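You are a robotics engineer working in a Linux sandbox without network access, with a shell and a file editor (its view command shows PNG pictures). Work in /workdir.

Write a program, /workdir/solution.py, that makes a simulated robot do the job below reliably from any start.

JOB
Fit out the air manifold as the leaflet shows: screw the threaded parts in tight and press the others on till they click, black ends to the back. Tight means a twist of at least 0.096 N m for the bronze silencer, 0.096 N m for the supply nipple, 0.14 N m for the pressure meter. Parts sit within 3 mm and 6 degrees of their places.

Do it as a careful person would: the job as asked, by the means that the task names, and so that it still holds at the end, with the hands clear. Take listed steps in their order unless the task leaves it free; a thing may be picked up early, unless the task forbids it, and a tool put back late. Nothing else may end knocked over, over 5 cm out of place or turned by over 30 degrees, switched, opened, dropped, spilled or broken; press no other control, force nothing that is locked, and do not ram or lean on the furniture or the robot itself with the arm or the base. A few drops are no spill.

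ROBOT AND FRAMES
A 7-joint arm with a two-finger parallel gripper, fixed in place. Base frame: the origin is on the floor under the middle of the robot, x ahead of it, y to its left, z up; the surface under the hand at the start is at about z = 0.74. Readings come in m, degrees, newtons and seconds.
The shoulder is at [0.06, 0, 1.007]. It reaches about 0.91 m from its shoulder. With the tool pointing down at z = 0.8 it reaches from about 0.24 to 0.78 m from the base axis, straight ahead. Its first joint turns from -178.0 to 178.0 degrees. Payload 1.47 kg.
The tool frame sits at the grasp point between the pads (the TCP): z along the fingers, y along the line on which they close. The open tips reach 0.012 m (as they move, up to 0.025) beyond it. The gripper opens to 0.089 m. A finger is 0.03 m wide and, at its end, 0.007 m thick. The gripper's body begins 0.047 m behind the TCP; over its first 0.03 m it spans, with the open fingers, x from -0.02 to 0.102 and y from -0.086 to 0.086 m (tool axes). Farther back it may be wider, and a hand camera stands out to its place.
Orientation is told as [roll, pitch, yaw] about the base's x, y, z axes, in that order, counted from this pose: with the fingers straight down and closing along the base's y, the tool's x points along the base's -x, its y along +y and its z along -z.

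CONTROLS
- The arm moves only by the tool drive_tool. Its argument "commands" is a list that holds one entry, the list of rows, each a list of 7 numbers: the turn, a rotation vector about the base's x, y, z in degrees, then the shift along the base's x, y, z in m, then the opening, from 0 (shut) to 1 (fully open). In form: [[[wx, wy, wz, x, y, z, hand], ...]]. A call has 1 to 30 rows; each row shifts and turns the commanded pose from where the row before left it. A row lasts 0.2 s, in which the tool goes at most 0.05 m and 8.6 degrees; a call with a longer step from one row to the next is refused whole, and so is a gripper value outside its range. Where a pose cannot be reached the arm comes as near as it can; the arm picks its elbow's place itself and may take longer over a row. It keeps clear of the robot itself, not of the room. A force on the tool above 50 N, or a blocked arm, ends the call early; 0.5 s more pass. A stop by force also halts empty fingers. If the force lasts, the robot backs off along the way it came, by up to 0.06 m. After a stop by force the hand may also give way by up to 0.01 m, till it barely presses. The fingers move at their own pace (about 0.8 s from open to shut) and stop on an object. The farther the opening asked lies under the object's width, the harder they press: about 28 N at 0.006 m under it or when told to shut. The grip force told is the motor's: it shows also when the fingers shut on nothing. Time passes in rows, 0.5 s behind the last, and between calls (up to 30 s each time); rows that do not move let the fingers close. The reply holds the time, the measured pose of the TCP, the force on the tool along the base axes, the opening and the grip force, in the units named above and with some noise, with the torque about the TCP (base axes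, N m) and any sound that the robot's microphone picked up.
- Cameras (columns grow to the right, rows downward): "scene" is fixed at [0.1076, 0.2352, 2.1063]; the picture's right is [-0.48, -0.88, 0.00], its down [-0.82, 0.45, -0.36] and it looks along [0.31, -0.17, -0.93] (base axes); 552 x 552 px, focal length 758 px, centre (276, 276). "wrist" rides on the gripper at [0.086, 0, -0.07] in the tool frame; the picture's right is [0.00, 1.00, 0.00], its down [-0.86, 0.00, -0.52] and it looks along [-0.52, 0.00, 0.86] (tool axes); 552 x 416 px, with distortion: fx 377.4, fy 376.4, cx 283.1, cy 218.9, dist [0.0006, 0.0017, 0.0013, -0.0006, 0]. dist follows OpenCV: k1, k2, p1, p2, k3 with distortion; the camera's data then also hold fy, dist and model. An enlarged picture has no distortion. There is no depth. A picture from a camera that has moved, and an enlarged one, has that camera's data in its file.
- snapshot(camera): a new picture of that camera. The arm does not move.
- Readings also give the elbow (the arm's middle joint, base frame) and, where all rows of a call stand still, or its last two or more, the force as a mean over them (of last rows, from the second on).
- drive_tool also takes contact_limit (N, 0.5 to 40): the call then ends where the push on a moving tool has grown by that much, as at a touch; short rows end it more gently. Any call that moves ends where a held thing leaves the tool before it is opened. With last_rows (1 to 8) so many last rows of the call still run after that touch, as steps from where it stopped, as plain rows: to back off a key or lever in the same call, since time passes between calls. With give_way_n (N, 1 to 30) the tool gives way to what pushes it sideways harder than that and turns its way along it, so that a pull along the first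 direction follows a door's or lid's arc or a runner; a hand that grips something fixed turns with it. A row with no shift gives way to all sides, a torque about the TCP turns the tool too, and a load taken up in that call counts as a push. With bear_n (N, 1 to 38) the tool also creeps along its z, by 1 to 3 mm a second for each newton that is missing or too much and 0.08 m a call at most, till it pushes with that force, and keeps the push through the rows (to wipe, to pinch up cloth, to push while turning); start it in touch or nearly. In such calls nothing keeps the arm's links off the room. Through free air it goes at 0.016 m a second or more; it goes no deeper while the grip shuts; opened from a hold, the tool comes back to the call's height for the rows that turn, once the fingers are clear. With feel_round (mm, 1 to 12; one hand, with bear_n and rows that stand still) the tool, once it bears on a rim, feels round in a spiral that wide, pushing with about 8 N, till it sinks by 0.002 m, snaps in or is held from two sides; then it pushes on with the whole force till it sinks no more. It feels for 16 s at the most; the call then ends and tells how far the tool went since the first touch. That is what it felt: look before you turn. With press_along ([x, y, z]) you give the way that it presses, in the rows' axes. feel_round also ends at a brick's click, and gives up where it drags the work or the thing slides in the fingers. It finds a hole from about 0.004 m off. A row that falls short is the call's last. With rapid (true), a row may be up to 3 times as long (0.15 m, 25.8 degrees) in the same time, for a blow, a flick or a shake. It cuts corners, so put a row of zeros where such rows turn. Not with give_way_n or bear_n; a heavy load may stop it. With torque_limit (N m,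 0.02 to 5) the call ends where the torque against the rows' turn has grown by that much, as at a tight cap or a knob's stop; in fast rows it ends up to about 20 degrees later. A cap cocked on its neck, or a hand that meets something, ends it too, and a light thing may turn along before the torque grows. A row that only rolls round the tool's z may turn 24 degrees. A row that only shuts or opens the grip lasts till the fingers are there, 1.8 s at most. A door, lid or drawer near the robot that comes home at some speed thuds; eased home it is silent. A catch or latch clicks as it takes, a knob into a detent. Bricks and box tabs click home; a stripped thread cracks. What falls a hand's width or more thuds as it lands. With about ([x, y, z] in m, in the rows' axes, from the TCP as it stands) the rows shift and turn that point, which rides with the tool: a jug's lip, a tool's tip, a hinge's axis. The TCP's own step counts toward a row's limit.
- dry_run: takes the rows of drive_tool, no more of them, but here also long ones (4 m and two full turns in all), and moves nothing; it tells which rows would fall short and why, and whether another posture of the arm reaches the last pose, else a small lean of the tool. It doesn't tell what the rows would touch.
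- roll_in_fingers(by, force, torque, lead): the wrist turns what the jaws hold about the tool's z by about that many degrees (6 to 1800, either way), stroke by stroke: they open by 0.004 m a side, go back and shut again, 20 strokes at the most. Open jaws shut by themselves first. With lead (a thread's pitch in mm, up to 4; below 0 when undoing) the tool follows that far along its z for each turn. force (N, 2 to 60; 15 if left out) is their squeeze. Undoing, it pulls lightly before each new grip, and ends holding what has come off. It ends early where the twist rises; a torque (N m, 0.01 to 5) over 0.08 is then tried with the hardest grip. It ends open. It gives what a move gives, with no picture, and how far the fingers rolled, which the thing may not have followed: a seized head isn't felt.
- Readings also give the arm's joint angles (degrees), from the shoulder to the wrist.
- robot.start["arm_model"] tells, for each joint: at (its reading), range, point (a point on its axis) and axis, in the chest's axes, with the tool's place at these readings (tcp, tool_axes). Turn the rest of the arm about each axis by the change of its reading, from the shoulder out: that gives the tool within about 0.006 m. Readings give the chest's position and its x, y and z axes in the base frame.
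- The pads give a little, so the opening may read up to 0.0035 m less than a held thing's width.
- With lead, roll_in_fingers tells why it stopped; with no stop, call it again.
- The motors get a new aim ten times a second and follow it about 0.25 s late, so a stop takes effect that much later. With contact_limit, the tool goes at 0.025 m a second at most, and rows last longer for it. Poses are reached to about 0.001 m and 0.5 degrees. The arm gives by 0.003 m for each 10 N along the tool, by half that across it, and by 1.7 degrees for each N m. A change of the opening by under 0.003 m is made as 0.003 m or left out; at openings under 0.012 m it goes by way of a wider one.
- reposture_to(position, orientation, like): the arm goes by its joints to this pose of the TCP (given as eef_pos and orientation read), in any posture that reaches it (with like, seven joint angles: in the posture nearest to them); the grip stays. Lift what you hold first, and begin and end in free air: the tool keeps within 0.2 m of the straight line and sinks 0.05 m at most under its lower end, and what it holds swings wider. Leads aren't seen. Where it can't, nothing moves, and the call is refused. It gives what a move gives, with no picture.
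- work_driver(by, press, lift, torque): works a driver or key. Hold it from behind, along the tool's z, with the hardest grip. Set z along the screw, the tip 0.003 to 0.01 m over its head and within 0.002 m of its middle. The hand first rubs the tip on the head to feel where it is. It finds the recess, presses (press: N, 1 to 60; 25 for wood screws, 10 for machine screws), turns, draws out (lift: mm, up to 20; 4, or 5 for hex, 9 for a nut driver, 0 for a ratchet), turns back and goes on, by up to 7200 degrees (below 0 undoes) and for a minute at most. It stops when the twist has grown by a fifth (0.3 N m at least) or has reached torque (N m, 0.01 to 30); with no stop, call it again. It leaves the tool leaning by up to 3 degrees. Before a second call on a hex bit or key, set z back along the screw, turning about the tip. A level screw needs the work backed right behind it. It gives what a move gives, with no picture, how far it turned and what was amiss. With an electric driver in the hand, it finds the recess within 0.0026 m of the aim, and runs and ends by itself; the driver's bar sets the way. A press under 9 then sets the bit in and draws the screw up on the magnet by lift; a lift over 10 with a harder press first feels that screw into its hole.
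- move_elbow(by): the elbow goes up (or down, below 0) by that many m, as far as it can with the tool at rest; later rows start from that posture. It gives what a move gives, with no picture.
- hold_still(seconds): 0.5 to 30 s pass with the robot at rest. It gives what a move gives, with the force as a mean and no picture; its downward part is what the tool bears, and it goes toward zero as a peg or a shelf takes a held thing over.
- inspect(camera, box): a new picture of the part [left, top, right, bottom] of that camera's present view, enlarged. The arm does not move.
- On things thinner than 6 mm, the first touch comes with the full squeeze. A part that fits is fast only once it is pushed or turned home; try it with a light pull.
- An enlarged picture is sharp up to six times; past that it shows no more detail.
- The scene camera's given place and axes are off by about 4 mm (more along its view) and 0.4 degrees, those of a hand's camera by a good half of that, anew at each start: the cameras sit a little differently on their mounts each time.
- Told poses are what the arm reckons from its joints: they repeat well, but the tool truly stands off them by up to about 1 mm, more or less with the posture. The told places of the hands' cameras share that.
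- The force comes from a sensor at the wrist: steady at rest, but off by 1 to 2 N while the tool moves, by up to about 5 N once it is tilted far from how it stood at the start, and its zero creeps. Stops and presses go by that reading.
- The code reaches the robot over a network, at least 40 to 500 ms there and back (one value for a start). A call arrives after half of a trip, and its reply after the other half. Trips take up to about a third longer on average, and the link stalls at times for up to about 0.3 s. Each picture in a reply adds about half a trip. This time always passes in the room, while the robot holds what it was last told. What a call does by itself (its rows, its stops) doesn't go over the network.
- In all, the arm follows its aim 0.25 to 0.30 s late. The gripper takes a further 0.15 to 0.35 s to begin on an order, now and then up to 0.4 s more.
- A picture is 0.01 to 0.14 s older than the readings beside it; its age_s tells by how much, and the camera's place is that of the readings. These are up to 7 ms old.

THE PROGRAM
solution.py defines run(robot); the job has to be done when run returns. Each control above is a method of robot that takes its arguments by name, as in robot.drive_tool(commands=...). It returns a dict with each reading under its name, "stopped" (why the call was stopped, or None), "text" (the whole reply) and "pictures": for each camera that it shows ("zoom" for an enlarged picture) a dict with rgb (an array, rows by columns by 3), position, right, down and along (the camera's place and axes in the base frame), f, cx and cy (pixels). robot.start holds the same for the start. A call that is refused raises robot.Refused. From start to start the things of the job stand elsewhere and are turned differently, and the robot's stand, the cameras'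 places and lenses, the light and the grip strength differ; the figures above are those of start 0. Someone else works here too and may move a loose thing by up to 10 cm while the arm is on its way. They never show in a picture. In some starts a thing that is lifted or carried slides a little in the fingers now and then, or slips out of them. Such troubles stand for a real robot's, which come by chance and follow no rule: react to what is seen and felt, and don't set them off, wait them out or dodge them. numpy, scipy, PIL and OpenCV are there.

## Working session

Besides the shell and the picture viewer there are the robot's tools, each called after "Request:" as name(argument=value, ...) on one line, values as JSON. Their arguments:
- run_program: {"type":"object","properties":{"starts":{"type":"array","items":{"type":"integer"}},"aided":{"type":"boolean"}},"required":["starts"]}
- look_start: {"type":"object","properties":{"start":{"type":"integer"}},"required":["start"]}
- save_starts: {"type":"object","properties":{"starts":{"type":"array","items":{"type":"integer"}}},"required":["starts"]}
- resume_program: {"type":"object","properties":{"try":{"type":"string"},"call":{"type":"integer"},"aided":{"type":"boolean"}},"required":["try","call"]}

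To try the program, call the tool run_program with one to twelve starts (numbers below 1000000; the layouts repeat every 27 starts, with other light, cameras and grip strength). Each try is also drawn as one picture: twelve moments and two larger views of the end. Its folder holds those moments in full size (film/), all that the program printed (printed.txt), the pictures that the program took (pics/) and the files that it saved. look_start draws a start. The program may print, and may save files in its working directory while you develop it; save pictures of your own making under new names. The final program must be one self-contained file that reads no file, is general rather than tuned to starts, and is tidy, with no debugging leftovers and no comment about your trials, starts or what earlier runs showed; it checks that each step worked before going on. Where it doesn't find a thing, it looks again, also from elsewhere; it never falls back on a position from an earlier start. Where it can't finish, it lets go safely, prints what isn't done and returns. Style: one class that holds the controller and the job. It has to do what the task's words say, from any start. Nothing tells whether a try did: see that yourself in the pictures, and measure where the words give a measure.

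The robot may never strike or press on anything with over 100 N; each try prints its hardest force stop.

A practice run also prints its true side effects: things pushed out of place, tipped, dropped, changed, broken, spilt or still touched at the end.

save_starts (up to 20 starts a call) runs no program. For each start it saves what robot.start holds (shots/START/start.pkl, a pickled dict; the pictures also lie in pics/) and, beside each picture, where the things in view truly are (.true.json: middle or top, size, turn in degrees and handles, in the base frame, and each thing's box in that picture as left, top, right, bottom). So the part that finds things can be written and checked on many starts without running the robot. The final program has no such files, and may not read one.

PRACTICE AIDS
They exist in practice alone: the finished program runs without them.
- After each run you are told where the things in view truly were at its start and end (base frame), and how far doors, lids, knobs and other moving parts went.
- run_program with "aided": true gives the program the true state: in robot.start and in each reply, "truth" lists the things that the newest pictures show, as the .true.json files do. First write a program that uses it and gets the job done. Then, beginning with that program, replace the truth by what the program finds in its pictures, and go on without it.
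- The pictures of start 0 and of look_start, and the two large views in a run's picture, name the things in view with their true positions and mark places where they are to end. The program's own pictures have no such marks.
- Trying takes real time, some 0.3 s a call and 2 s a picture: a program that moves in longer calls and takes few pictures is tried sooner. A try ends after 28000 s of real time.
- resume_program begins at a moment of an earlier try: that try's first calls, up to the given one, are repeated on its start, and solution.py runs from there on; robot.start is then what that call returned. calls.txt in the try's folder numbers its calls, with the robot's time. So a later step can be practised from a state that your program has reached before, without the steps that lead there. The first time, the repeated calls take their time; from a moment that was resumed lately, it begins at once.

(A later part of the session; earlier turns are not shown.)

```bash
cd /workdir; sed -n 1,340p dev/src/e_job.py
```

```text
from d_plan import *
import time, pickle  #D
#---


# ---------------------------------------------------------------- the job

SURVEY = [(0.45, -0.36), (0.7, -0.36), (0.68, 0), (0.45, 0), (0.45, 0.36), (0.7, 0.36)]
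SEARCH = np.array([(x, y) for x in (0.34, 0.56, 0.78) for y in np.arange(-0.6, 0.61, 0.2)])
THREAD_PITCH = 1.5
MOVES_PER_STEP = 16


class ManifoldJob:
    """Drives the robot through the leaflet's steps. A RuntimeError is a setback, after which the step is taken up anew."""

    def __init__(self, robot):
        self.robot, self.arm, self.lens = robot, arm_from(robot.start), robot.start['pictures']['wrist']
        self.clicked = False
        self.note(robot.start)
        self.aim, self.opening, self.held = self.tool, FULL_OPENING, None
        self.gains, self.mount, self.level = np.ones(3), np.eye(4), 0.74
        self.fixtures, self.loose, self.fitted, self.failed = NOTHING, [], [], []
        self.manifold = self.holder = self.bench = None

    def trace(self, *words):  #D
        print(f"{self.reply['t']:7.1f}", *[np.round(w, 2).tolist() if isinstance(w, (np.ndarray, float)) else w for w in words])  #D

    def keep(self, tag, view, *items):  #D
        pass  #D

    # ------------------------------------------------------------ moving

    def note(self, reply):
        axes = Rotation.from_euler('xyz', reply['orientation'], degrees=True).as_matrix() @ FINGERS_DOWN
        self.reply, self.tool = reply, pose(reply['eef_pos'], axes)
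        self.posture, self.width = np.radians(reply['joint angles']), reply['grip_width']
        self.clicked |= any(line.startswith('heard') and 'snap' in line for line in reply['text'].splitlines())
        known = ('t:', 'eef_pos', 'orientation', 'contact_force', 'ft_torque', 'grip_width', 'gripper_force', 'joint angles', 'elbow', 'chest', 'joints allow', 'mean force', 'stops so far')  #D
        extra = [line for line in reply['text'].split('\n') if not line.startswith(known) and 'as much as was asked' not in line]  #D
        if extra and reply['t'] > 0: self.trace('   >>', extra, 'F', reply['contact_force'], 'w', reply['grip_width'], 'z', reply['eef_pos'][2])  #D

    def drive(self, *goals, stride=0.025, **options):
        """Moves straight from goal to goal. Returns whether the move was stopped."""
        rows, start, hand = [], self.aim, self.opening / FULL_OPENING
        for goal in goals:
            shift, twist = goal[:3, 3] - start[:3, 3], turn_between(start, goal)
            count = int(max(np.linalg.norm(shift) / stride, np.linalg.norm(twist) / 6)) + 1
            rows += [[*twist / count, *shift / count, hand]] * count + [[0] * 6 + [hand]]
            start = goal
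        for first in range(0, len(rows), 30):
            self.note(self.robot.drive_tool(commands=[np.array(rows[first:first + 30]).tolist()], **options))
            if self.reply['stopped']:
                way = unit(goal[:3, 3] - self.aim[:3, 3])
                on_line = pose(way * (way @ (self.tool[:3, 3] - goal[:3, 3]))) @ goal
                self.aim = on_line if 'contact_limit' in options else self.tool
                break
        else:
            self.aim = goal
        self.check_hold()
        return bool(self.reply['stopped'])

    def rise(self, height=HOVER):
        self.drive(raised(self.aim, height), stride=0.012)

    def lower(self, height, force=3):
        """Feels its way down till the TCP is at that height. Returns whether it touched."""
        return self.drive(raised(self.aim, height - self.aim[2, 3]), stride=0.002, contact_limit=force)

    def bear_down(self, force):
        """Pushes down with that force, feeling round for the way in."""
        still = [[0] * 6 + [float(self.opening / FULL_OPENING)]] * 3
        self.note(self.robot.drive_tool(commands=[still], bear_n=force, feel_round=3, press_along=[0, 0, -1]))
        self.aim = self.tool

    def set_fingers(self, opening):
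        self.opening = min(opening, FULL_OPENING)
        self.note(self.robot.drive_tool(commands=[[[0] * 6 + [float(self.opening / FULL_OPENING)]]]))

    def settle(self, goal):
        """Comes to rest at a pose. The joints stick a little, so it comes from one side each time and corrects its aim."""
        run_up, aim = pose(3 * MM * unit(np.cross(Z, goal[:3, 3])) + 5 * MM * Z), goal
        for _ in range(2):
            self.drive(run_up @ aim, aim)
            miss = ((goal - self.tool) @ [0, 0, 0.03, 1])[:3]
            if np.hypot(*miss[:2]) < 0.25 * MM:
                break
            aim = goal @ inverse(self.tool) @ aim
        if np.linalg.norm(miss) > MM: self.trace('   SETTLED', _ + 1, miss / MM, turn_between(self.tool, goal))  #D

    def obstacles(self, apart=None, margin=1.5 * MM):
        return joined([self.fixtures] + [solids_of(part) for part in self.fitted if part is not apart]
                      + [solids_of(part, margin) for part in self.loose if part is not apart])

    def room(self, postures):
        """How far the arm, the hand and its load stay from all that is known, and from whatever may lie on the bench."""
        hand = [PALM, finger_solids(self.width)]
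        if self.held:
            hand.append(placed(inverse(self.held.hand), self.held.kind.shape.solids))
        world = joined([self.obstacles(), box(250, 2000, -2000, 2000, 0, self.level / MM + 30)])
        return np.minimum(clearance(placed(forward(self.arm, postures)[0], joined(hand)), world, 0.03),
                          clearance(link_solids(self.arm, postures), world, 0.03))

    def route(self, posture):
        """Postures that lead to the given one with room to spare, over the lowest arch that does."""
        ends = np.array([self.posture, posture])
        tools, room = forward(self.arm, ends)[0], self.room(ends)
        arches = [(first, last) for first in (0, 0.04, 0.09, 0.16, 0.27) for last in (0, 0.04, 0.09, 0.16, 0.27)]
        for inward in (0.3, 1.2):
            for lifts in np.array(sorted(arches, key=sum)):
                tops = raised(tools, lifts)
                tops[:, :2, 3] *= 1 - inward * lifts[:, None]
                corners = [ends[0], *follow(self.arm, tops, ends)[0][lifts > 0], ends[1]]
                path = np.concatenate([np.linspace(a, b, int(np.abs(a - b).max() / 0.06) + 6) for a, b in zip(corners, corners[1:])])
                distances = np.linalg.norm(forward(self.arm, path)[0][:, None, :3, 3] - tools[:, :3, 3], axis=2)
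                if np.all(self.room(path) > np.minimum(0.025, (room + 0.3 * distances).min(axis=1)) - 2 * MM):
                    return corners
        raise RuntimeError('no free way for the arm')

    def reposture(self, posture, goal):
        """One leg of a route: by the joints, or else with the tool along the same curve."""
        orientation = Rotation.from_matrix(goal[:3, :3] @ FINGERS_DOWN).as_euler('xyz', degrees=True)
        try:
            self.note(self.robot.reposture_to(position=goal[:3, 3].tolist(), orientation=orientation.tolist(),
                                              like=np.degrees(posture).tolist()))
            self.aim = self.tool if self.reply['stopped'] else goal
        except self.robot.Refused:
            self.trace('   REFUSED', np.degrees(self.posture), np.degrees(posture), goal[:3, 3], orientation, bool(self.held))  #D
            curve = np.linspace(self.posture, posture, int(np.abs(posture - self.posture).max() / 0.25) + 2)
            self.drive(*forward(self.arm, curve)[0][1:-1], goal)
        if np.abs(self.posture - posture).max() > 0.35: self.trace('   POSTURE OFF', np.degrees(posture), np.degrees(self.posture - posture))  #D
        self.check_hold()
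        if self.reply['stopped'] or np.linalg.norm((self.tool - goal)[:3, 3]) > 0.02:
            raise RuntimeError('the arm was stopped on its way')

    def travel(self, posture, goal):
        """Goes to a pose, in that posture."""
        corners = self.route(posture)
        stops = np.concatenate([np.linspace(a, b, int(np.abs(a - b)[:6].max() / 1.2) + 2)[1:] for a, b in zip(corners, corners[1:])])
        for stop, tool in zip(stops, [*forward(self.arm, stops)[0][:-1], goal]):
            self.reposture(stop, tool)
        self.note(self.robot.hold_still(seconds=0.5))
        self.check_hold()

    def check_hold(self):
        if self.held and (self.width < max(self.opening + 3 * MM, 5 * MM) or 'left the tool' in str(self.reply['stopped'])):
            name, self.held = self.held.kind.name, None
            raise RuntimeError(f'the {name} slipped out of the fingers')

    # ------------------------------------------------------------ looking

    def face(self, target, distance, tilts=(15, 30), away=None, above=0):
        """Points the wrist camera at a target, if possible from another side than `away`.

        The target shows `above` degrees over the picture's middle, where the fingers don't hide it."""
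        tilt, side, roll = np.array(np.meshgrid(tilts, np.arange(0, 360, 45), np.arange(0, 360, 45))).reshape(3, -1)
        aspects = pose(target) @ turn(Z, side) @ turn(Y, tilt) @ turn(Z, roll)
        for stretch in (1, 1.4):
            sights = aspects @ pose(stretch * distance * Z, FINGERS_DOWN)
            goals = sights @ turn(X, -above) @ inverse(pose(CAMERA_PLACE, CAMERA_AXES))
            postures, costs = reach(self.arm, goals, self.posture, 2)
            costs += 0.2 * np.abs(postures - self.posture).sum(axis=1) + 0.01 * tilt
            if away is not None:
                costs += 0.1 * (40 - angle(sights[:, :3, 2], away)).clip(0)
            costs += 5 * (first_hits(sights[:, :3, 3], np.tile(target + 0.012 * Z, (len(sights), 1)), self.fixtures).max(axis=1) > 0)
            costs[self.room(postures) < 0.02] = np.inf
            best = costs.argmin()
            if np.isfinite(costs[best]):
                self.travel(postures[best], goals[best])
                return sights[best, :3, 2]
        raise RuntimeError('no place to look from')

    def fingers(self):
        return placed(self.tool, finger_solids(self.width + 5 * MM * bool(self.held)), 2.5 * MM)

    def snapshot(self):
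        return self.robot.snapshot(camera='wrist')['pictures']['wrist'], self.fingers()

    def views(self, shots):
        return [view_of(picture, self.gains, self.mount, hand) for picture, hand in shots]

    def close_up(self, point, radius):
        """An enlarged view of the room round a point."""
        local = carry(inverse(self.tool @ pose(CAMERA_PLACE, CAMERA_AXES) @ self.mount), point)
        centre = self.lens['f'] * local[:2] / local[2] + [self.lens['cx'], self.lens['cy']]
        half, size = self.lens['f'] * radius / local[2], np.array(self.lens['rgb'].shape[1::-1])
        corners = np.append((centre - half).clip(0, size - 70), (centre + half).clip(70, size))
        picture = self.robot.inspect(camera='wrist', box=corners.astype(int).tolist())['pictures']['zoom']
        return view_of(picture, self.gains, self.mount, self.fingers())

    def shots_of(self, places, distance):
        shots = []
        for x, y in places:
            try:
                self.face(np.array([x, y, self.level]), distance, (0, 15, 30), above=6)
                shots.append(self.snapshot())
            except RuntimeError:
                continue
        return shots

    def survey(self):
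        """Finds the leaflet, the manifold and the holder, corrects the camera's told place, and lists the parts."""
        scene = self.robot.start['pictures']['scene']
        scene = view_of(scene, mat_gains([scene]))
        leaflet = find_fixture(LEAFLET, [scene], raised(LEAFLET_LEAN, self.level), 'white', 0.09, LEAFLET.middle, 0.12)
        self.fixtures = joined([placed(leaflet.frame @ inverse(LEAFLET_LEAN), LEAFLET_SOLIDS, 0.03),
                                box(250, 2000, -2000, 2000, 0, self.level / MM + 60)])
        shots = []
        for places in (SURVEY, SEARCH):
            shots += self.shots_of(places, 0.42)
            self.gains = mat_gains([picture for picture, _ in shots])
            views = self.views(shots)
            manifold = find_fixture(MANIFOLD, views, pose((self.level + 0.036) * Z), 'green', 4 * MM, np.array([-19, 21, 0]) * MM, 0.01)
            holder = find_fixture(HOLDER, views, pose((self.level + 0.018) * Z), 'white', 35 * MM, np.zeros(3), 0.06)
            self.trace('first', manifold and manifold.share, holder and holder.share)  #D
            if manifold and holder and min(manifold.share, holder.share) > 0.55:
                break
        else:
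            raise RuntimeError('the manifold and the holder were not both found')
        close = []
        for fixture in (manifold, holder):
            sight = None
            for _ in range(2):
                sight = self.face(fixture.frame[:3, 3], 0.27, away=sight)
                close.append(self.snapshot())
        manifold = fit(MANIFOLD, manifold.frame, self.views(shots + close), (3, 3, 3, 0.2, 0.2, 1), (3, 2, 1.2, 0.8, 0.8), calibrate=True)
        self.mount, self.manifold, self.level = manifold.mount, manifold.frame, manifold.frame[2, 3] - 0.036
        views = self.views(shots + close)
        holder = fit(HOLDER, holder.frame, views, (5, 5, 9, 0.2, 0.2, 1), (6, 3, 2, 1.2, 0.8))
        leaflet = fit(LEAFLET, leaflet.frame, views + [scene], (9, 9, 3, 0.3, 0.3, 3), (15, 9, 6, 4))
        self.holder, self.bench = holder.frame, bench_outline(views + [scene], self.level)
        self.fixtures = joined([placed(self.manifold, MANIFOLD_SOLIDS), placed(self.holder, HOLDER_SOLIDS),
                                placed(leaflet.frame @ inverse(LEAFLET_LEAN), LEAFLET_SOLIDS, 6 * MM)])
        self.trace('fixtures', manifold.share, holder.share, leaflet.share, self.manifold[:3, 3] / MM, self.holder[:3, 3] / MM, 'mount', self.mount[:3, 3] / MM)  #D
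        self.list_parts(views[:len(shots)])

    def missing(self):
        """The names of the parts whose whereabouts are not known."""
        names = [name for name, _, _ in STEPS]
        for part in self.fitted + self.loose + [self.held] * bool(self.held):
            names.remove(part.kind.name)
        return names

    def list_parts(self, views, on_fixtures=False):
        """Strikes off the parts that the views show to be gone, and adds the missing ones that they show."""
        for part in self.loose:
            match = fit(part.kind.shape, part.frame, views, (1, 1, 1, 1, 1, 3), (2, 1.5), others=self.obstacles(part, 0))
            if match.share < 0.3 and match.gain < 0:
                self.trace('   gone', part.kind.name, match.share, match.gain / MM)  #D
                self.forget(part)
        kinds, others = [kind for kind in KINDS.values() if kind.name in self.missing()], self.obstacles()
        found = find_parts(kinds, views, self.level, self.bench, others)
        for frame, solids in ((self.manifold, MANIFOLD_SOLIDS), (self.holder, HOLDER_SOLIDS)) * on_fixtures:
            found += find_on_top(kinds, views[0], frame, solids[1][0], others)
        for match in distinct(found, self.missing()):
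            self.loose.append(Record(kind=match.kind, frame=match.frame, floor=match.floor, known=False))
            if len(views) == 1: self.trace('   new', match.kind.name, match.frame[:3, 3] / MM, match.gain / match.kind.shape.size)  #D
        if len(views) == 1: self.keep('scan', views[0], *[(part.kind.shape, part.frame) for part in self.loose])  #D
        self.trace('missing', self.missing())  #D

    def scan(self, place, on_fixtures=False):
        views = self.views(self.shots_of([place[:2]], 0.3))
        if views:
            self.list_parts(views, on_fixtures)

    def forget(self, part):
        self.loose = [other for other in self.loose if other is not part]

    def study(self, part):
        """Finds a part's pose anew in close views from two sides. A part that isn't there is struck off the list."""
        kind, shape, others = part.kind, part.kind.shape, self.obstacles(part, 0)
        middle, sight, views, frames = carry(part.frame, shape.middle), None, [], [part.frame]
        for _ in range(2):
            sight = self.face(middle, 0.21, (15, 30, 45), sight, above=9)
            views.append(self.close_up(middle, 0.6 * shape.size + 0.02))
            pixel = project(views[-1], carry(part.frame, kind.anchor))
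            frames += [match.frame for match in match_part(kind, views[-1], pixel, part.floor, others)]
        resting = [fit(shape, frame, views, (3, 3, 0.7, 1, 1, 5), others=others) for frame in frames]
        leaning = [fit(shape, match.frame, views, (5, 5, 5, 15, 15, 10), (4, 3, 2, 1.2, 0.8), others=others) for match in resting]
        resting, leaning = (max(matches, key=lambda match: match.gain) for matches in (resting, leaning))
        best = leaning if leaning.share > resting.share + 0.08 else resting
        self.trace('study', kind.name, 'shares', resting.share, leaning.share, 'tilt', angle(best.frame[:3, 2], Z), 'at', carry(best.frame, shape.middle) / MM, 'low', (carry(best.frame, shape.corners)[:, 2].min() - part.floor) / MM)  #D
        for view in views: self.keep('study', view, (shape, best.frame))  #D
        part.frame, part.known = best.frame, best.share > 0.42
        if not part.known:
            self.forget(part)
        return part.known

    def known_part(self, kind):
        """A listed part of that kind whose pose is known; the list may shrink as they are looked at."""
        for part in sorted((part for part in self.loose if part.kind is kind), key=lambda part: not part.known):
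            if part.known or self.study(part):
                return part
            self.scan(part.frame[:3, 3])
            for found in self.loose:
                if found.kind is kind and np.linalg.norm((found.frame - part.frame)[:3, 3]) < 0.15 and self.study(found):
                    return found
        return None

    def locate(self, kind):
        """A loose part of that kind whose pose is known. One that has gone astray is searched for first."""
        near = self.tool[:2, 3]
        places = np.concatenate([SEARCH, [self.holder[:2, 3]], carry(self.manifold, [0.09 * Y, -0.09 * Y])[:, :2]])
        for place in places[np.argsort(np.linalg.norm(places - near, axis=1))]:
            if kind.name not in self.missing():
                part = self.known_part(kind)
                if part:
                    return part
            self.scan(place, on_fixtures=True)
        part = self.known_part(kind)
        if not part:
            raise LookupError(f'no {kind.name} was found')
        return part

    # ------------------------------------------------------------ planning

    def sites(self, kind, purpose, obstacles, near):
        """Where a part can be stood up or laid down; places at which that has just failed are left out."""
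        if purpose == 'stand' and kind.stem:
            sites = self.holder @ pose(np.pad(WIDE_HOLES if kind.torque else NARROW_HOLES, ((0, 0), (0, 1))) * MM)
        else:
            sites = free_spots(self.level, self.bench, obstacles, near)
        fresh = [all(np.linalg.norm((site - move.placing.site)[:3, 3]) > 0.02 for move in self.failed if move.carried) for site in sites]
        return sites[fresh] if any(fresh) else sites

    def best_placing(self, kind, purpose, hand, width, near, sites, obstacles):
        """Where to put down a part that is held so, with an eye on the grasp that has to follow."""
        options = placings(self.arm, near, kind, purpose, hand, width, sites, self.level, obstacles)[:10]
        for option in options if purpose != 'fit' else []:
            onward = grasps(self.arm, option.posture, KINDS[kind.name], option.frame, 'stand' if purpose == 'lay' else 'fit',
                            option.site[2, 3], self.level, obstacles)
            option.cost += onward[0].cost if onward else 20
            if onward and purpose == 'stand':
                return option
        return min(options, key=lambda option: option.cost, default=None)

    def plan(self, part, seat, lays):
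        """The next move for a part: fitting it if it stands, else standing it up, else laying it where that can be done."""
        obstacles = self.obstacles(part)
        charges = dict(stand=4, lay=6 + 4 * lays) if seat is None else dict(fit=0, stand=4, lay=6 + 4 * lays)
```

```bash
cd /workdir; sed -n 340,680p dev/src/e_job.py
```

```text
        charges = dict(stand=4, lay=6 + 4 * lays) if seat is None else dict(fit=0, stand=4, lay=6 + 4 * lays)
        rough = roughly(part.kind, part.frame)
        move = (self.best_move(part, part.kind, charges, seat, obstacles)
                or self.best_move(part, rough, dict(lay=0), seat, obstacles)
                or self.best_move(part, rough, dict(lay=0), seat, placed(np.eye(4), obstacles, -3 * MM)))
        if not move:
            raise RuntimeError(f'no way to take the {part.kind.name}')
        self.trace('plan', part.kind.name, move.purpose, 'ROUGH' * (move.kind is rough), 'w', move.grasp.width / MM, 'theta', angle(move.grasp.hand[:3, 2], -Z), 'lean', angle(move.grasp.tool[:3, 2], -Z), 'costs', move.grasp.cost, move.placing.cost, 'early', move.placing.early / MM)  #D
        return move

    def best_move(self, part, kind, charges, seat, obstacles):
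        """The best grasp and placing for any of the purposes, each of which has its charge."""
        best = None
        for purpose, charge in charges.items():
            options = grasps(self.arm, self.posture, kind, part.frame, purpose, part.floor, self.level, obstacles)
            if not options:
                continue
            for grasp in options:
                grasp.cost += 3 * sum(np.abs(grasp.tool - move.grasp.tool).max() < 0.25 for move in self.failed)
            sites = seat[None] if purpose == 'fit' else self.sites(kind, purpose, obstacles, part.frame[:3, 3])
            tried = 0
            for grasp in sorted(options, key=lambda grasp: grasp.cost)[:25]:
                if tried == (3 if purpose == 'fit' else 1) or best and charge + grasp.cost > best.cost:
                    break
                placing = self.best_placing(kind, purpose, grasp.hand, grasp.width, grasp.posture, sites, obstacles)
                if placing:
                    tried, cost = tried + 1, charge + grasp.cost + placing.cost
                    if not best or cost < best.cost:
                        best = Record(kind=kind, purpose=purpose, grasp=grasp, placing=placing, cost=cost, carried=False)
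        return best

    def hemmed_in(self):
        """A part that can be taken now, but no longer once the manifold is fitted out."""
        finished = joined(placed(self.seat(x, y), KINDS[name].shape.solids) for name, x, y in STEPS)
        for part in self.loose:
            now, later = self.obstacles(part), joined([self.fixtures, finished])
            if clearance(solids_of(part), finished, 0.15)[0] < 0.15 and (
                    not self.can_take(part, placed(np.eye(4), later, MM)) and self.can_take(part, now)):
                self.trace('HEMMED', part.kind.name)  #D
                if part.known or self.study(part):
                    return part
        return None

    def can_take(self, part, obstacles):
        return any(grasps(self.arm, self.posture, part.kind, part.frame, purpose, part.floor, self.level, obstacles)
                   for purpose in ('stand', 'lay'))

    def seat(self, x, y):
        return self.manifold @ pose([x * MM, y * MM, 0])

    # ------------------------------------------------------------ taking up and putting down

    def pick(self, part, move):
        """Takes a part and lifts it, after a last look from just above."""
        kind, shape, grasp, others = part.kind, part.kind.shape, move.grasp, self.obstacles(part, 0)
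        part.known = False
        self.set_fingers(grasp.opening)
        self.travel(grasp.posture, raised(grasp.tool, HOVER))
        view = self.close_up(carry(part.frame, shape.middle), 0.6 * shape.size + 0.015)
        match = max((fit(shape, pose(shift) @ part.frame, [view], (2, 2, 0.4, 0.5, 0.5, 4), others=others)
                     for shift in 4 * MM * np.array([0 * X, X, -X, Y, -Y])), key=lambda match: match.gain)
        self.trace('   hover share', match.share, 'shift', (match.frame - part.frame)[:3, 3] / MM, turn_between(part.frame, match.frame))  #D
        self.keep('hover', view, (shape, match.frame))  #D
        if match.share < 0.42:
            raise RuntimeError(f'the {kind.name} is not where it was')
        goal = match.frame @ grasp.hand
        if kind.round and abs(part.frame[2, 2]) > 0.97:
            goal[:3, :3] = grasp.tool[:3, :3]
        part.frame = match.frame
        self.drive(raised(goal, 0.032))
        if self.drive(goal, stride=0.005, contact_limit=6) and self.tool[2, 3] > goal[2, 3] + 2.5 * MM:
            raise RuntimeError('the hand met something on its way down')
        self.trace('   down', (self.tool - goal)[:3, 3] / MM, bool(self.reply['stopped']), self.reply['contact_force'])  #D
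        self.set_fingers(grasp.least - 7 * MM)
        self.trace('   grip', self.width / MM, self.reply['contact_force'])  #D
        if not grasp.least < self.width < grasp.width + 3 * MM:
            self.set_fingers(grasp.opening)
            raise RuntimeError(f'the fingers missed the {kind.name}')
        self.forget(part)
        self.held = Record(kind=kind, hand=inverse(part.frame) @ self.tool, width=self.width)
        move.carried = True
        self.rise()

    def let_go(self):
        """Opens the fingers. Returns the part as it was left."""
        held, self.held = self.held, None
        part = Record(kind=held.kind, frame=self.tool @ inverse(held.hand), floor=self.level, known=False)
        self.set_fingers(self.width + 8 * MM)
        return part

    def put_down(self, purpose, placing):
        """Leaves the held part in a hole of the holder, or on the bench."""
        if purpose == 'stand' and self.held.kind.stem and placing.site[2, 3] > self.level + 0.015:
            frame = self.enter(purpose, placing, (HOLDER, self.holder))
        else:
            frame, goal = placing.frame, placing.frame @ self.held.hand
            self.travel(placing.posture, raised(goal, 0.025))
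            self.lower(goal[2, 3] - 4 * MM)
            self.trace('   bench', bool(self.reply['stopped']), (self.tool - goal)[:3, 3] / MM, self.reply['contact_force'])  #D
            if self.tool[2, 3] > goal[2, 3] + 0.013:
                raise RuntimeError('something lies in the way')
        part = self.let_go()
        part.frame, part.floor, part.known = frame, placing.site[2, 3], purpose == 'stand'
        self.loose.append(part)
        self.rise()

    def put_aside(self):
        """Leaves the held part wherever that can be done safely."""
        held, obstacles, near = self.held, self.obstacles(), self.tool[:3, 3]
        bench = self.sites(held.kind, 'lay', obstacles, near)
        for purpose, sites in (('stand', self.sites(held.kind, 'stand', obstacles, near)), ('lay', bench),
                               ('stand', raised(bench, held.kind.stem))):
            placing = (top_in_hand(held.kind, purpose, held.hand[None, :3, :3])[1][0]
                       and self.best_placing(held.kind, purpose, held.hand, held.width, self.posture, sites, obstacles))
            if placing:
                self.trace('aside', purpose, placing.site[:3, 3])  #D
                try:
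                    return self.put_down(purpose, placing)
                except RuntimeError:
                    self.back_off()
                    if not self.held:
                        raise
        self.drive(pose(bench[0, :3, 3] + 0.12 * Z, self.aim[:3, :3]), contact_limit=8)
        self.lower(self.level)
        self.loose.append(self.let_go())
        self.rise()

    def back_off(self):
        """Lifts the hand clear of the work."""
        self.rise(np.clip(self.level + 0.12 - self.tool[2, 3], 0, 0.05))

    # ------------------------------------------------------------ finding a hole

    def see_held(self, view, tool):
        """Finds how the part sits in the fingers. One view tells that only across the line of sight."""
        held, shape = self.held, self.held.kind.shape
        frame = tool @ inverse(held.hand)
        axes = axes_along(carry(frame, shape.middle) - view.frame[:3, 3], tool[:3, 1])
        steady = fit(shape, frame, [view], (1.5, 1.5, 0.3, 3, 3, 3), axes=axes)
        slid = max((fit(shape, pose(shift * MM * axes[:, 0]) @ frame, [view], (3, 1.5, 0.7, 3, 12, 4), (4, 3, 2, 1.2, 0.8), axes=axes)
                    for shift in (0, -5, 5, -10, 10)), key=lambda match: match.gain)
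        match = slid if slid.share > steady.share + 0.08 else steady
        change = inverse(tool) @ match.frame, inverse(held.hand)  #D
        self.trace('   held shares', steady.share, slid.share, 'shift', (change[0] - change[1])[:3, 3] / MM, 'turn', turn_between(*change[::-1]))  #D
        held.hand = inverse(match.frame) @ tool
        return match.frame

    def see_site(self, view, site, fixture, part):
        """Corrects a place on a fixture by what a close view shows round the part."""
        others = joined([solids_of(other, MM) for other in self.fitted + self.loose + [part]])
        local = fit(*fixture, [view], (1.5, 1.5, 0.7, 0.1, 0.1, 0.3), (2, 1.2, 0.8), others=others)
        moved = local.frame @ inverse(fixture[1]) @ site
        self.trace('   site share', local.share, (moved - site)[:3, 3] / MM)  #D
        self.keep('site', view, (part.kind.shape, part.frame), (fixture[0], local.frame))  #D
        return moved

    def aligned(self, site):
        """The tool's pose that seats the held part at a site; a round part keeps the way it is turned."""
        if self.held.kind.round:
            site = pose(site[:3, 3], axes_along(site[:3, 2], (self.tool @ inverse(self.held.hand))[:3, 1]))
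        return site @ self.held.hand

    def touch_beside(self, goal, view, tool):
        """Sets the part down beside its hole, which tells how far from the camera it sits in the fingers."""
        held, kind = self.held, self.held.kind
        shifts = 0.01 * turn(Z, np.arange(0, 360, 45))[:, :3, :3] @ unit(goal[:3, 1] * [1, 1, 0])
        spots = pose(shifts + kind.lead * Z) @ goal
        solids = joined([PALM, finger_solids(self.width), placed(inverse(held.hand), kind.shape.solids, -2 * MM)])
        others = joined([solids_of(part) for part in self.fitted + self.loose] + [NOTHING])
        spot = spots[np.argmax(clearance(placed(spots, solids), others, 5 * MM) + 0.2 * np.abs(shifts @ goal[:3, 1]))]
        self.drive(raised(spot, 0.01))
        touched = self.lower(spot[2, 3] - 7 * MM)
        error = (self.tool @ inverse(held.hand))[2, 3] - (spot @ inverse(held.hand))[2, 3]
        self.trace('   beside', touched, error / MM)  #D
        self.rise(6 * MM)
        if not touched:
            raise RuntimeError(f'the {kind.name} does not sit in the fingers as it seemed to')
        frame = tool @ inverse(held.hand)
        sight = unit(carry(frame, kind.shape.middle) - view.frame[:3, 3])
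        shift = -error * np.append(sight[:2] * sight[2] / (sight[2] ** 2 + 0.03), 1)
        match = fit(kind.shape, pose(shift) @ frame, [view], (1.5, 1.5, 0.1, 3, 3, 3), (2, 1.2, 0.8))
        self.trace('   refit', match.share, (inverse(tool) @ match.frame - inverse(held.hand))[:3, 3] / MM, turn_between(frame, match.frame))  #D
        held.hand = inverse(match.frame) @ tool

    def enter(self, purpose, placing, fixture):
        """Brings the held part into the hole at a site. Returns the pose that the part has once it is seated."""
        held, kind, obstacles = self.held, self.held.kind, self.obstacles()
        for attempt in range(4):
            if attempt:
                placing = self.best_placing(kind, purpose, held.hand, held.width, self.posture, placing.site[None], obstacles)
                if not placing:
                    break
            self.travel(placing.posture, raised(placing.frame @ held.hand, kind.lead + 0.02))
            tool, frame = self.tool, self.tool @ inverse(held.hand)
            view = self.close_up((carry(frame, kind.shape.middle) + placing.site[:3, 3]) / 2, 0.035 + 0.4 * kind.shape.size)
            site = self.see_site(view, placing.site, fixture, Record(kind=kind, frame=self.see_held(view, tool)))
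            self.touch_beside(self.aligned(site), view, tool)
            goal = self.aligned(site)
            early = tips_below(goal, self.width, site[2, 3])
            room = hand_room(raised(goal, early + 4 * MM), self.width + 4 * MM, None, self.level, obstacles)[0]
            if room > 0 and early < kind.lead - 2 * MM:
                self.settle(raised(goal, kind.lead + 4 * MM))
                inside_ = goal[2, 3] + max(kind.lead - 2.6 * MM, early + 0.7 * MM)
                self.lower(goal[2, 3] + early - 0.5 * MM, 4)
                self.trace('   entry', bool(self.reply['stopped']), (self.tool - goal)[:3, 3] / MM, 'early', early / MM, self.reply['contact_force'])  #D
                if self.tool[2, 3] > inside_:
                    self.bear_down(7 if purpose == 'fit' else 3)
                    self.trace('   felt', (self.tool - goal)[:3, 3] / MM, self.reply['contact_force'])  #D
                if self.tool[2, 3] < inside_:
                    return goal @ inverse(held.hand)
            self.trace('   AGAIN', room / MM, early / MM)  #D
            self.rise(0.02)
        raise RuntimeError(f'the {kind.name} does not find its hole')

    # ------------------------------------------------------------ fitting

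    def proud(self, part):
        """How far a part stands above its seat, as seen from where the hand is; None if it is not there."""
        kind, shape = part.kind, part.kind.shape
        view = self.close_up(carry(part.frame, shape.middle), 0.03 + 0.4 * shape.size)
        starts = [raised(part.frame @ turn(Z, yaw), height * MM) for height in (0, 4, 8) for yaw in ((0, 20, 40) if kind.torque else (0,))]
        match = max((fit(shape, frame, [view], (0.3, 0.3, 4, 0.5, 0.5, 15 if kind.round else 0.5), others=self.obstacles(part, 0))
                     for frame in starts), key=lambda match: match.gain)
        self.trace('   proud', match.share, (match.frame - part.frame)[:3, 3] / MM)  #D
        self.keep('proud', view, (shape, match.frame))  #D
        return (match.frame - part.frame)[2, 3] if match.share > 0.35 else None

    def screw_home(self, part, hand):
        """Turns a part, with the hand upright on its axis, till it takes twice the twist asked for."""
        upright = pose(carry(part.frame, hand[2, 3] * Z), axes_along(-part.frame[:3, 2], self.tool[:3, 1]))
        upright = raised(upright, max(self.tool[2, 3] - upright[2, 3], 4.5 * MM + tips_below(upright, self.width, part.frame[2, 3])))
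        self.trace('   upright', (upright - self.tool)[:3, 3] / MM, turn_between(self.tool, upright))  #D
        self.drive(upright)
        rolled = 0
        for _ in range(5):
            self.note(self.robot.roll_in_fingers(by=1800, lead=THREAD_PITCH, torque=2 * part.kind.torque))
            self.aim, rolled = self.tool, rolled + abs(self.reply['fingers rolled'])
            if self.reply['stopped']:
                break
        self.trace('   rolled', rolled, (self.tool - upright)[:3, 3] / MM)  #D
        tight = 'twist' in str(self.reply['stopped'])
        self.rise()
        height = self.proud(part)
        return tight and (rolled > 700 if height is None else height < 2.5 * MM)

    def press_home(self, part):
        """Presses a part home with the shut fingertips, unless it has clicked already."""
        kind = part.kind
        self.rise()
        for force in (32, 38):
            if self.clicked:
                break
            if self.proud(part) is None:
                return False
            hands = pose(kind.crown + tip_reach(0) * Z) @ turn(Z, [90, -90]) @ pose(axes=FINGERS_DOWN)
            options = [(placing, hand) for hand in hands for placing in placings(
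                self.arm, self.posture, kind, 'fit', hand, 0, part.frame[None], self.level, self.obstacles(part))[:1]]
            if not options:
                return False
            placing, hand = min(options, key=lambda option: option[0].cost)
            goal = placing.frame @ hand
            self.travel(placing.posture, raised(goal, HOVER))
            self.set_fingers(0)
            self.settle(raised(goal, kind.lead + 4 * MM))
            self.lower(goal[2, 3] - 3 * MM, 4)
            self.trace('   crown', (self.tool - goal)[:3, 3] / MM, self.reply['contact_force'])  #D
            push = (self.tool[2, 3] - goal[2, 3] + 0.02) * (-Z - 0.3 * unit(goal[:3, 3] * [1, 1, 0]) * PUSH_SLANT)
            self.drive(pose(push) @ self.aim, stride=0.002, contact_limit=force - 4)
            self.trace('   pushed', (self.tool - goal)[:3, 3] / MM, self.reply['contact_force'], self.reply['stopped'])  #D
            self.drive(raised(goal, HOVER), stride=0.012)
        height = self.proud(part)
        return self.clicked if height is None else height < (3 if self.clicked else 0.8) * MM

    def install(self, placing):
        """Puts the held part into its place on the manifold and makes it fast."""
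        self.clicked = False
        frame, hand = self.enter('fit', placing, (MANIFOLD, self.manifold)), self.held.hand
        if not self.held.kind.torque and not self.clicked and not SOFT:
            self.bear_down(32)
        part = self.let_go()
        part.frame, part.floor = frame, frame[2, 3]
        self.loose.append(part)
        if not (self.screw_home(part, hand) if part.kind.torque else self.press_home(part)):
            raise RuntimeError(f'the {part.kind.name} did not go home')
        self.forget(part)
        self.fitted.append(part)

    # ------------------------------------------------------------ the steps

    def do_step(self, name, x, y):
        """Brings a part of that kind to its seat, in as many moves as it takes. Returns whether that was done."""
        kind, lays, trouble, self.failed = KINDS[name], 0, None, []
        for _ in range(MOVES_PER_STEP):
            move = None
            try:
                if trouble is not None:
                    self.back_off()
                    self.scan(trouble)
                    if self.held:
                        self.put_aside()
                    trouble = None
                part = not self.failed and self.hemmed_in() or self.locate(kind)
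                move = self.plan(part, self.seat(x, y) if part.kind is kind else None, lays)
                self.pick(part, move)
                if move.purpose == 'fit':
                    self.install(move.placing)
                    return True
                lays += move.purpose == 'lay'
                self.put_down(move.purpose, move.placing)
            except (RuntimeError, self.robot.Refused) as setback:
                print(f'{name}: {setback}; trying again')
                trouble = self.tool[:3, 3]
                self.failed += [move] * bool(move)
            except LookupError as loss:
                print(loss)
                break
        return False

    def withdraw(self):
        """Empties the hand and takes it well clear of everything."""
        self.back_off()
        if self.held:
            self.put_aside()
        self.face(self.manifold[:3, 3], 0.35)

    def run(self, steps=STEPS):
        self.survey()
        for step in steps:
            self.trace('=====', step, 'cpu', time.process_time())  #D
            if not self.do_step(*step):
                print(f'not done: the {step[0]}')
        self.withdraw()


def run(robot):
    ManifoldJob(robot).run()
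SOFT = False  #D
PUSH_SLANT = 1  #D
```

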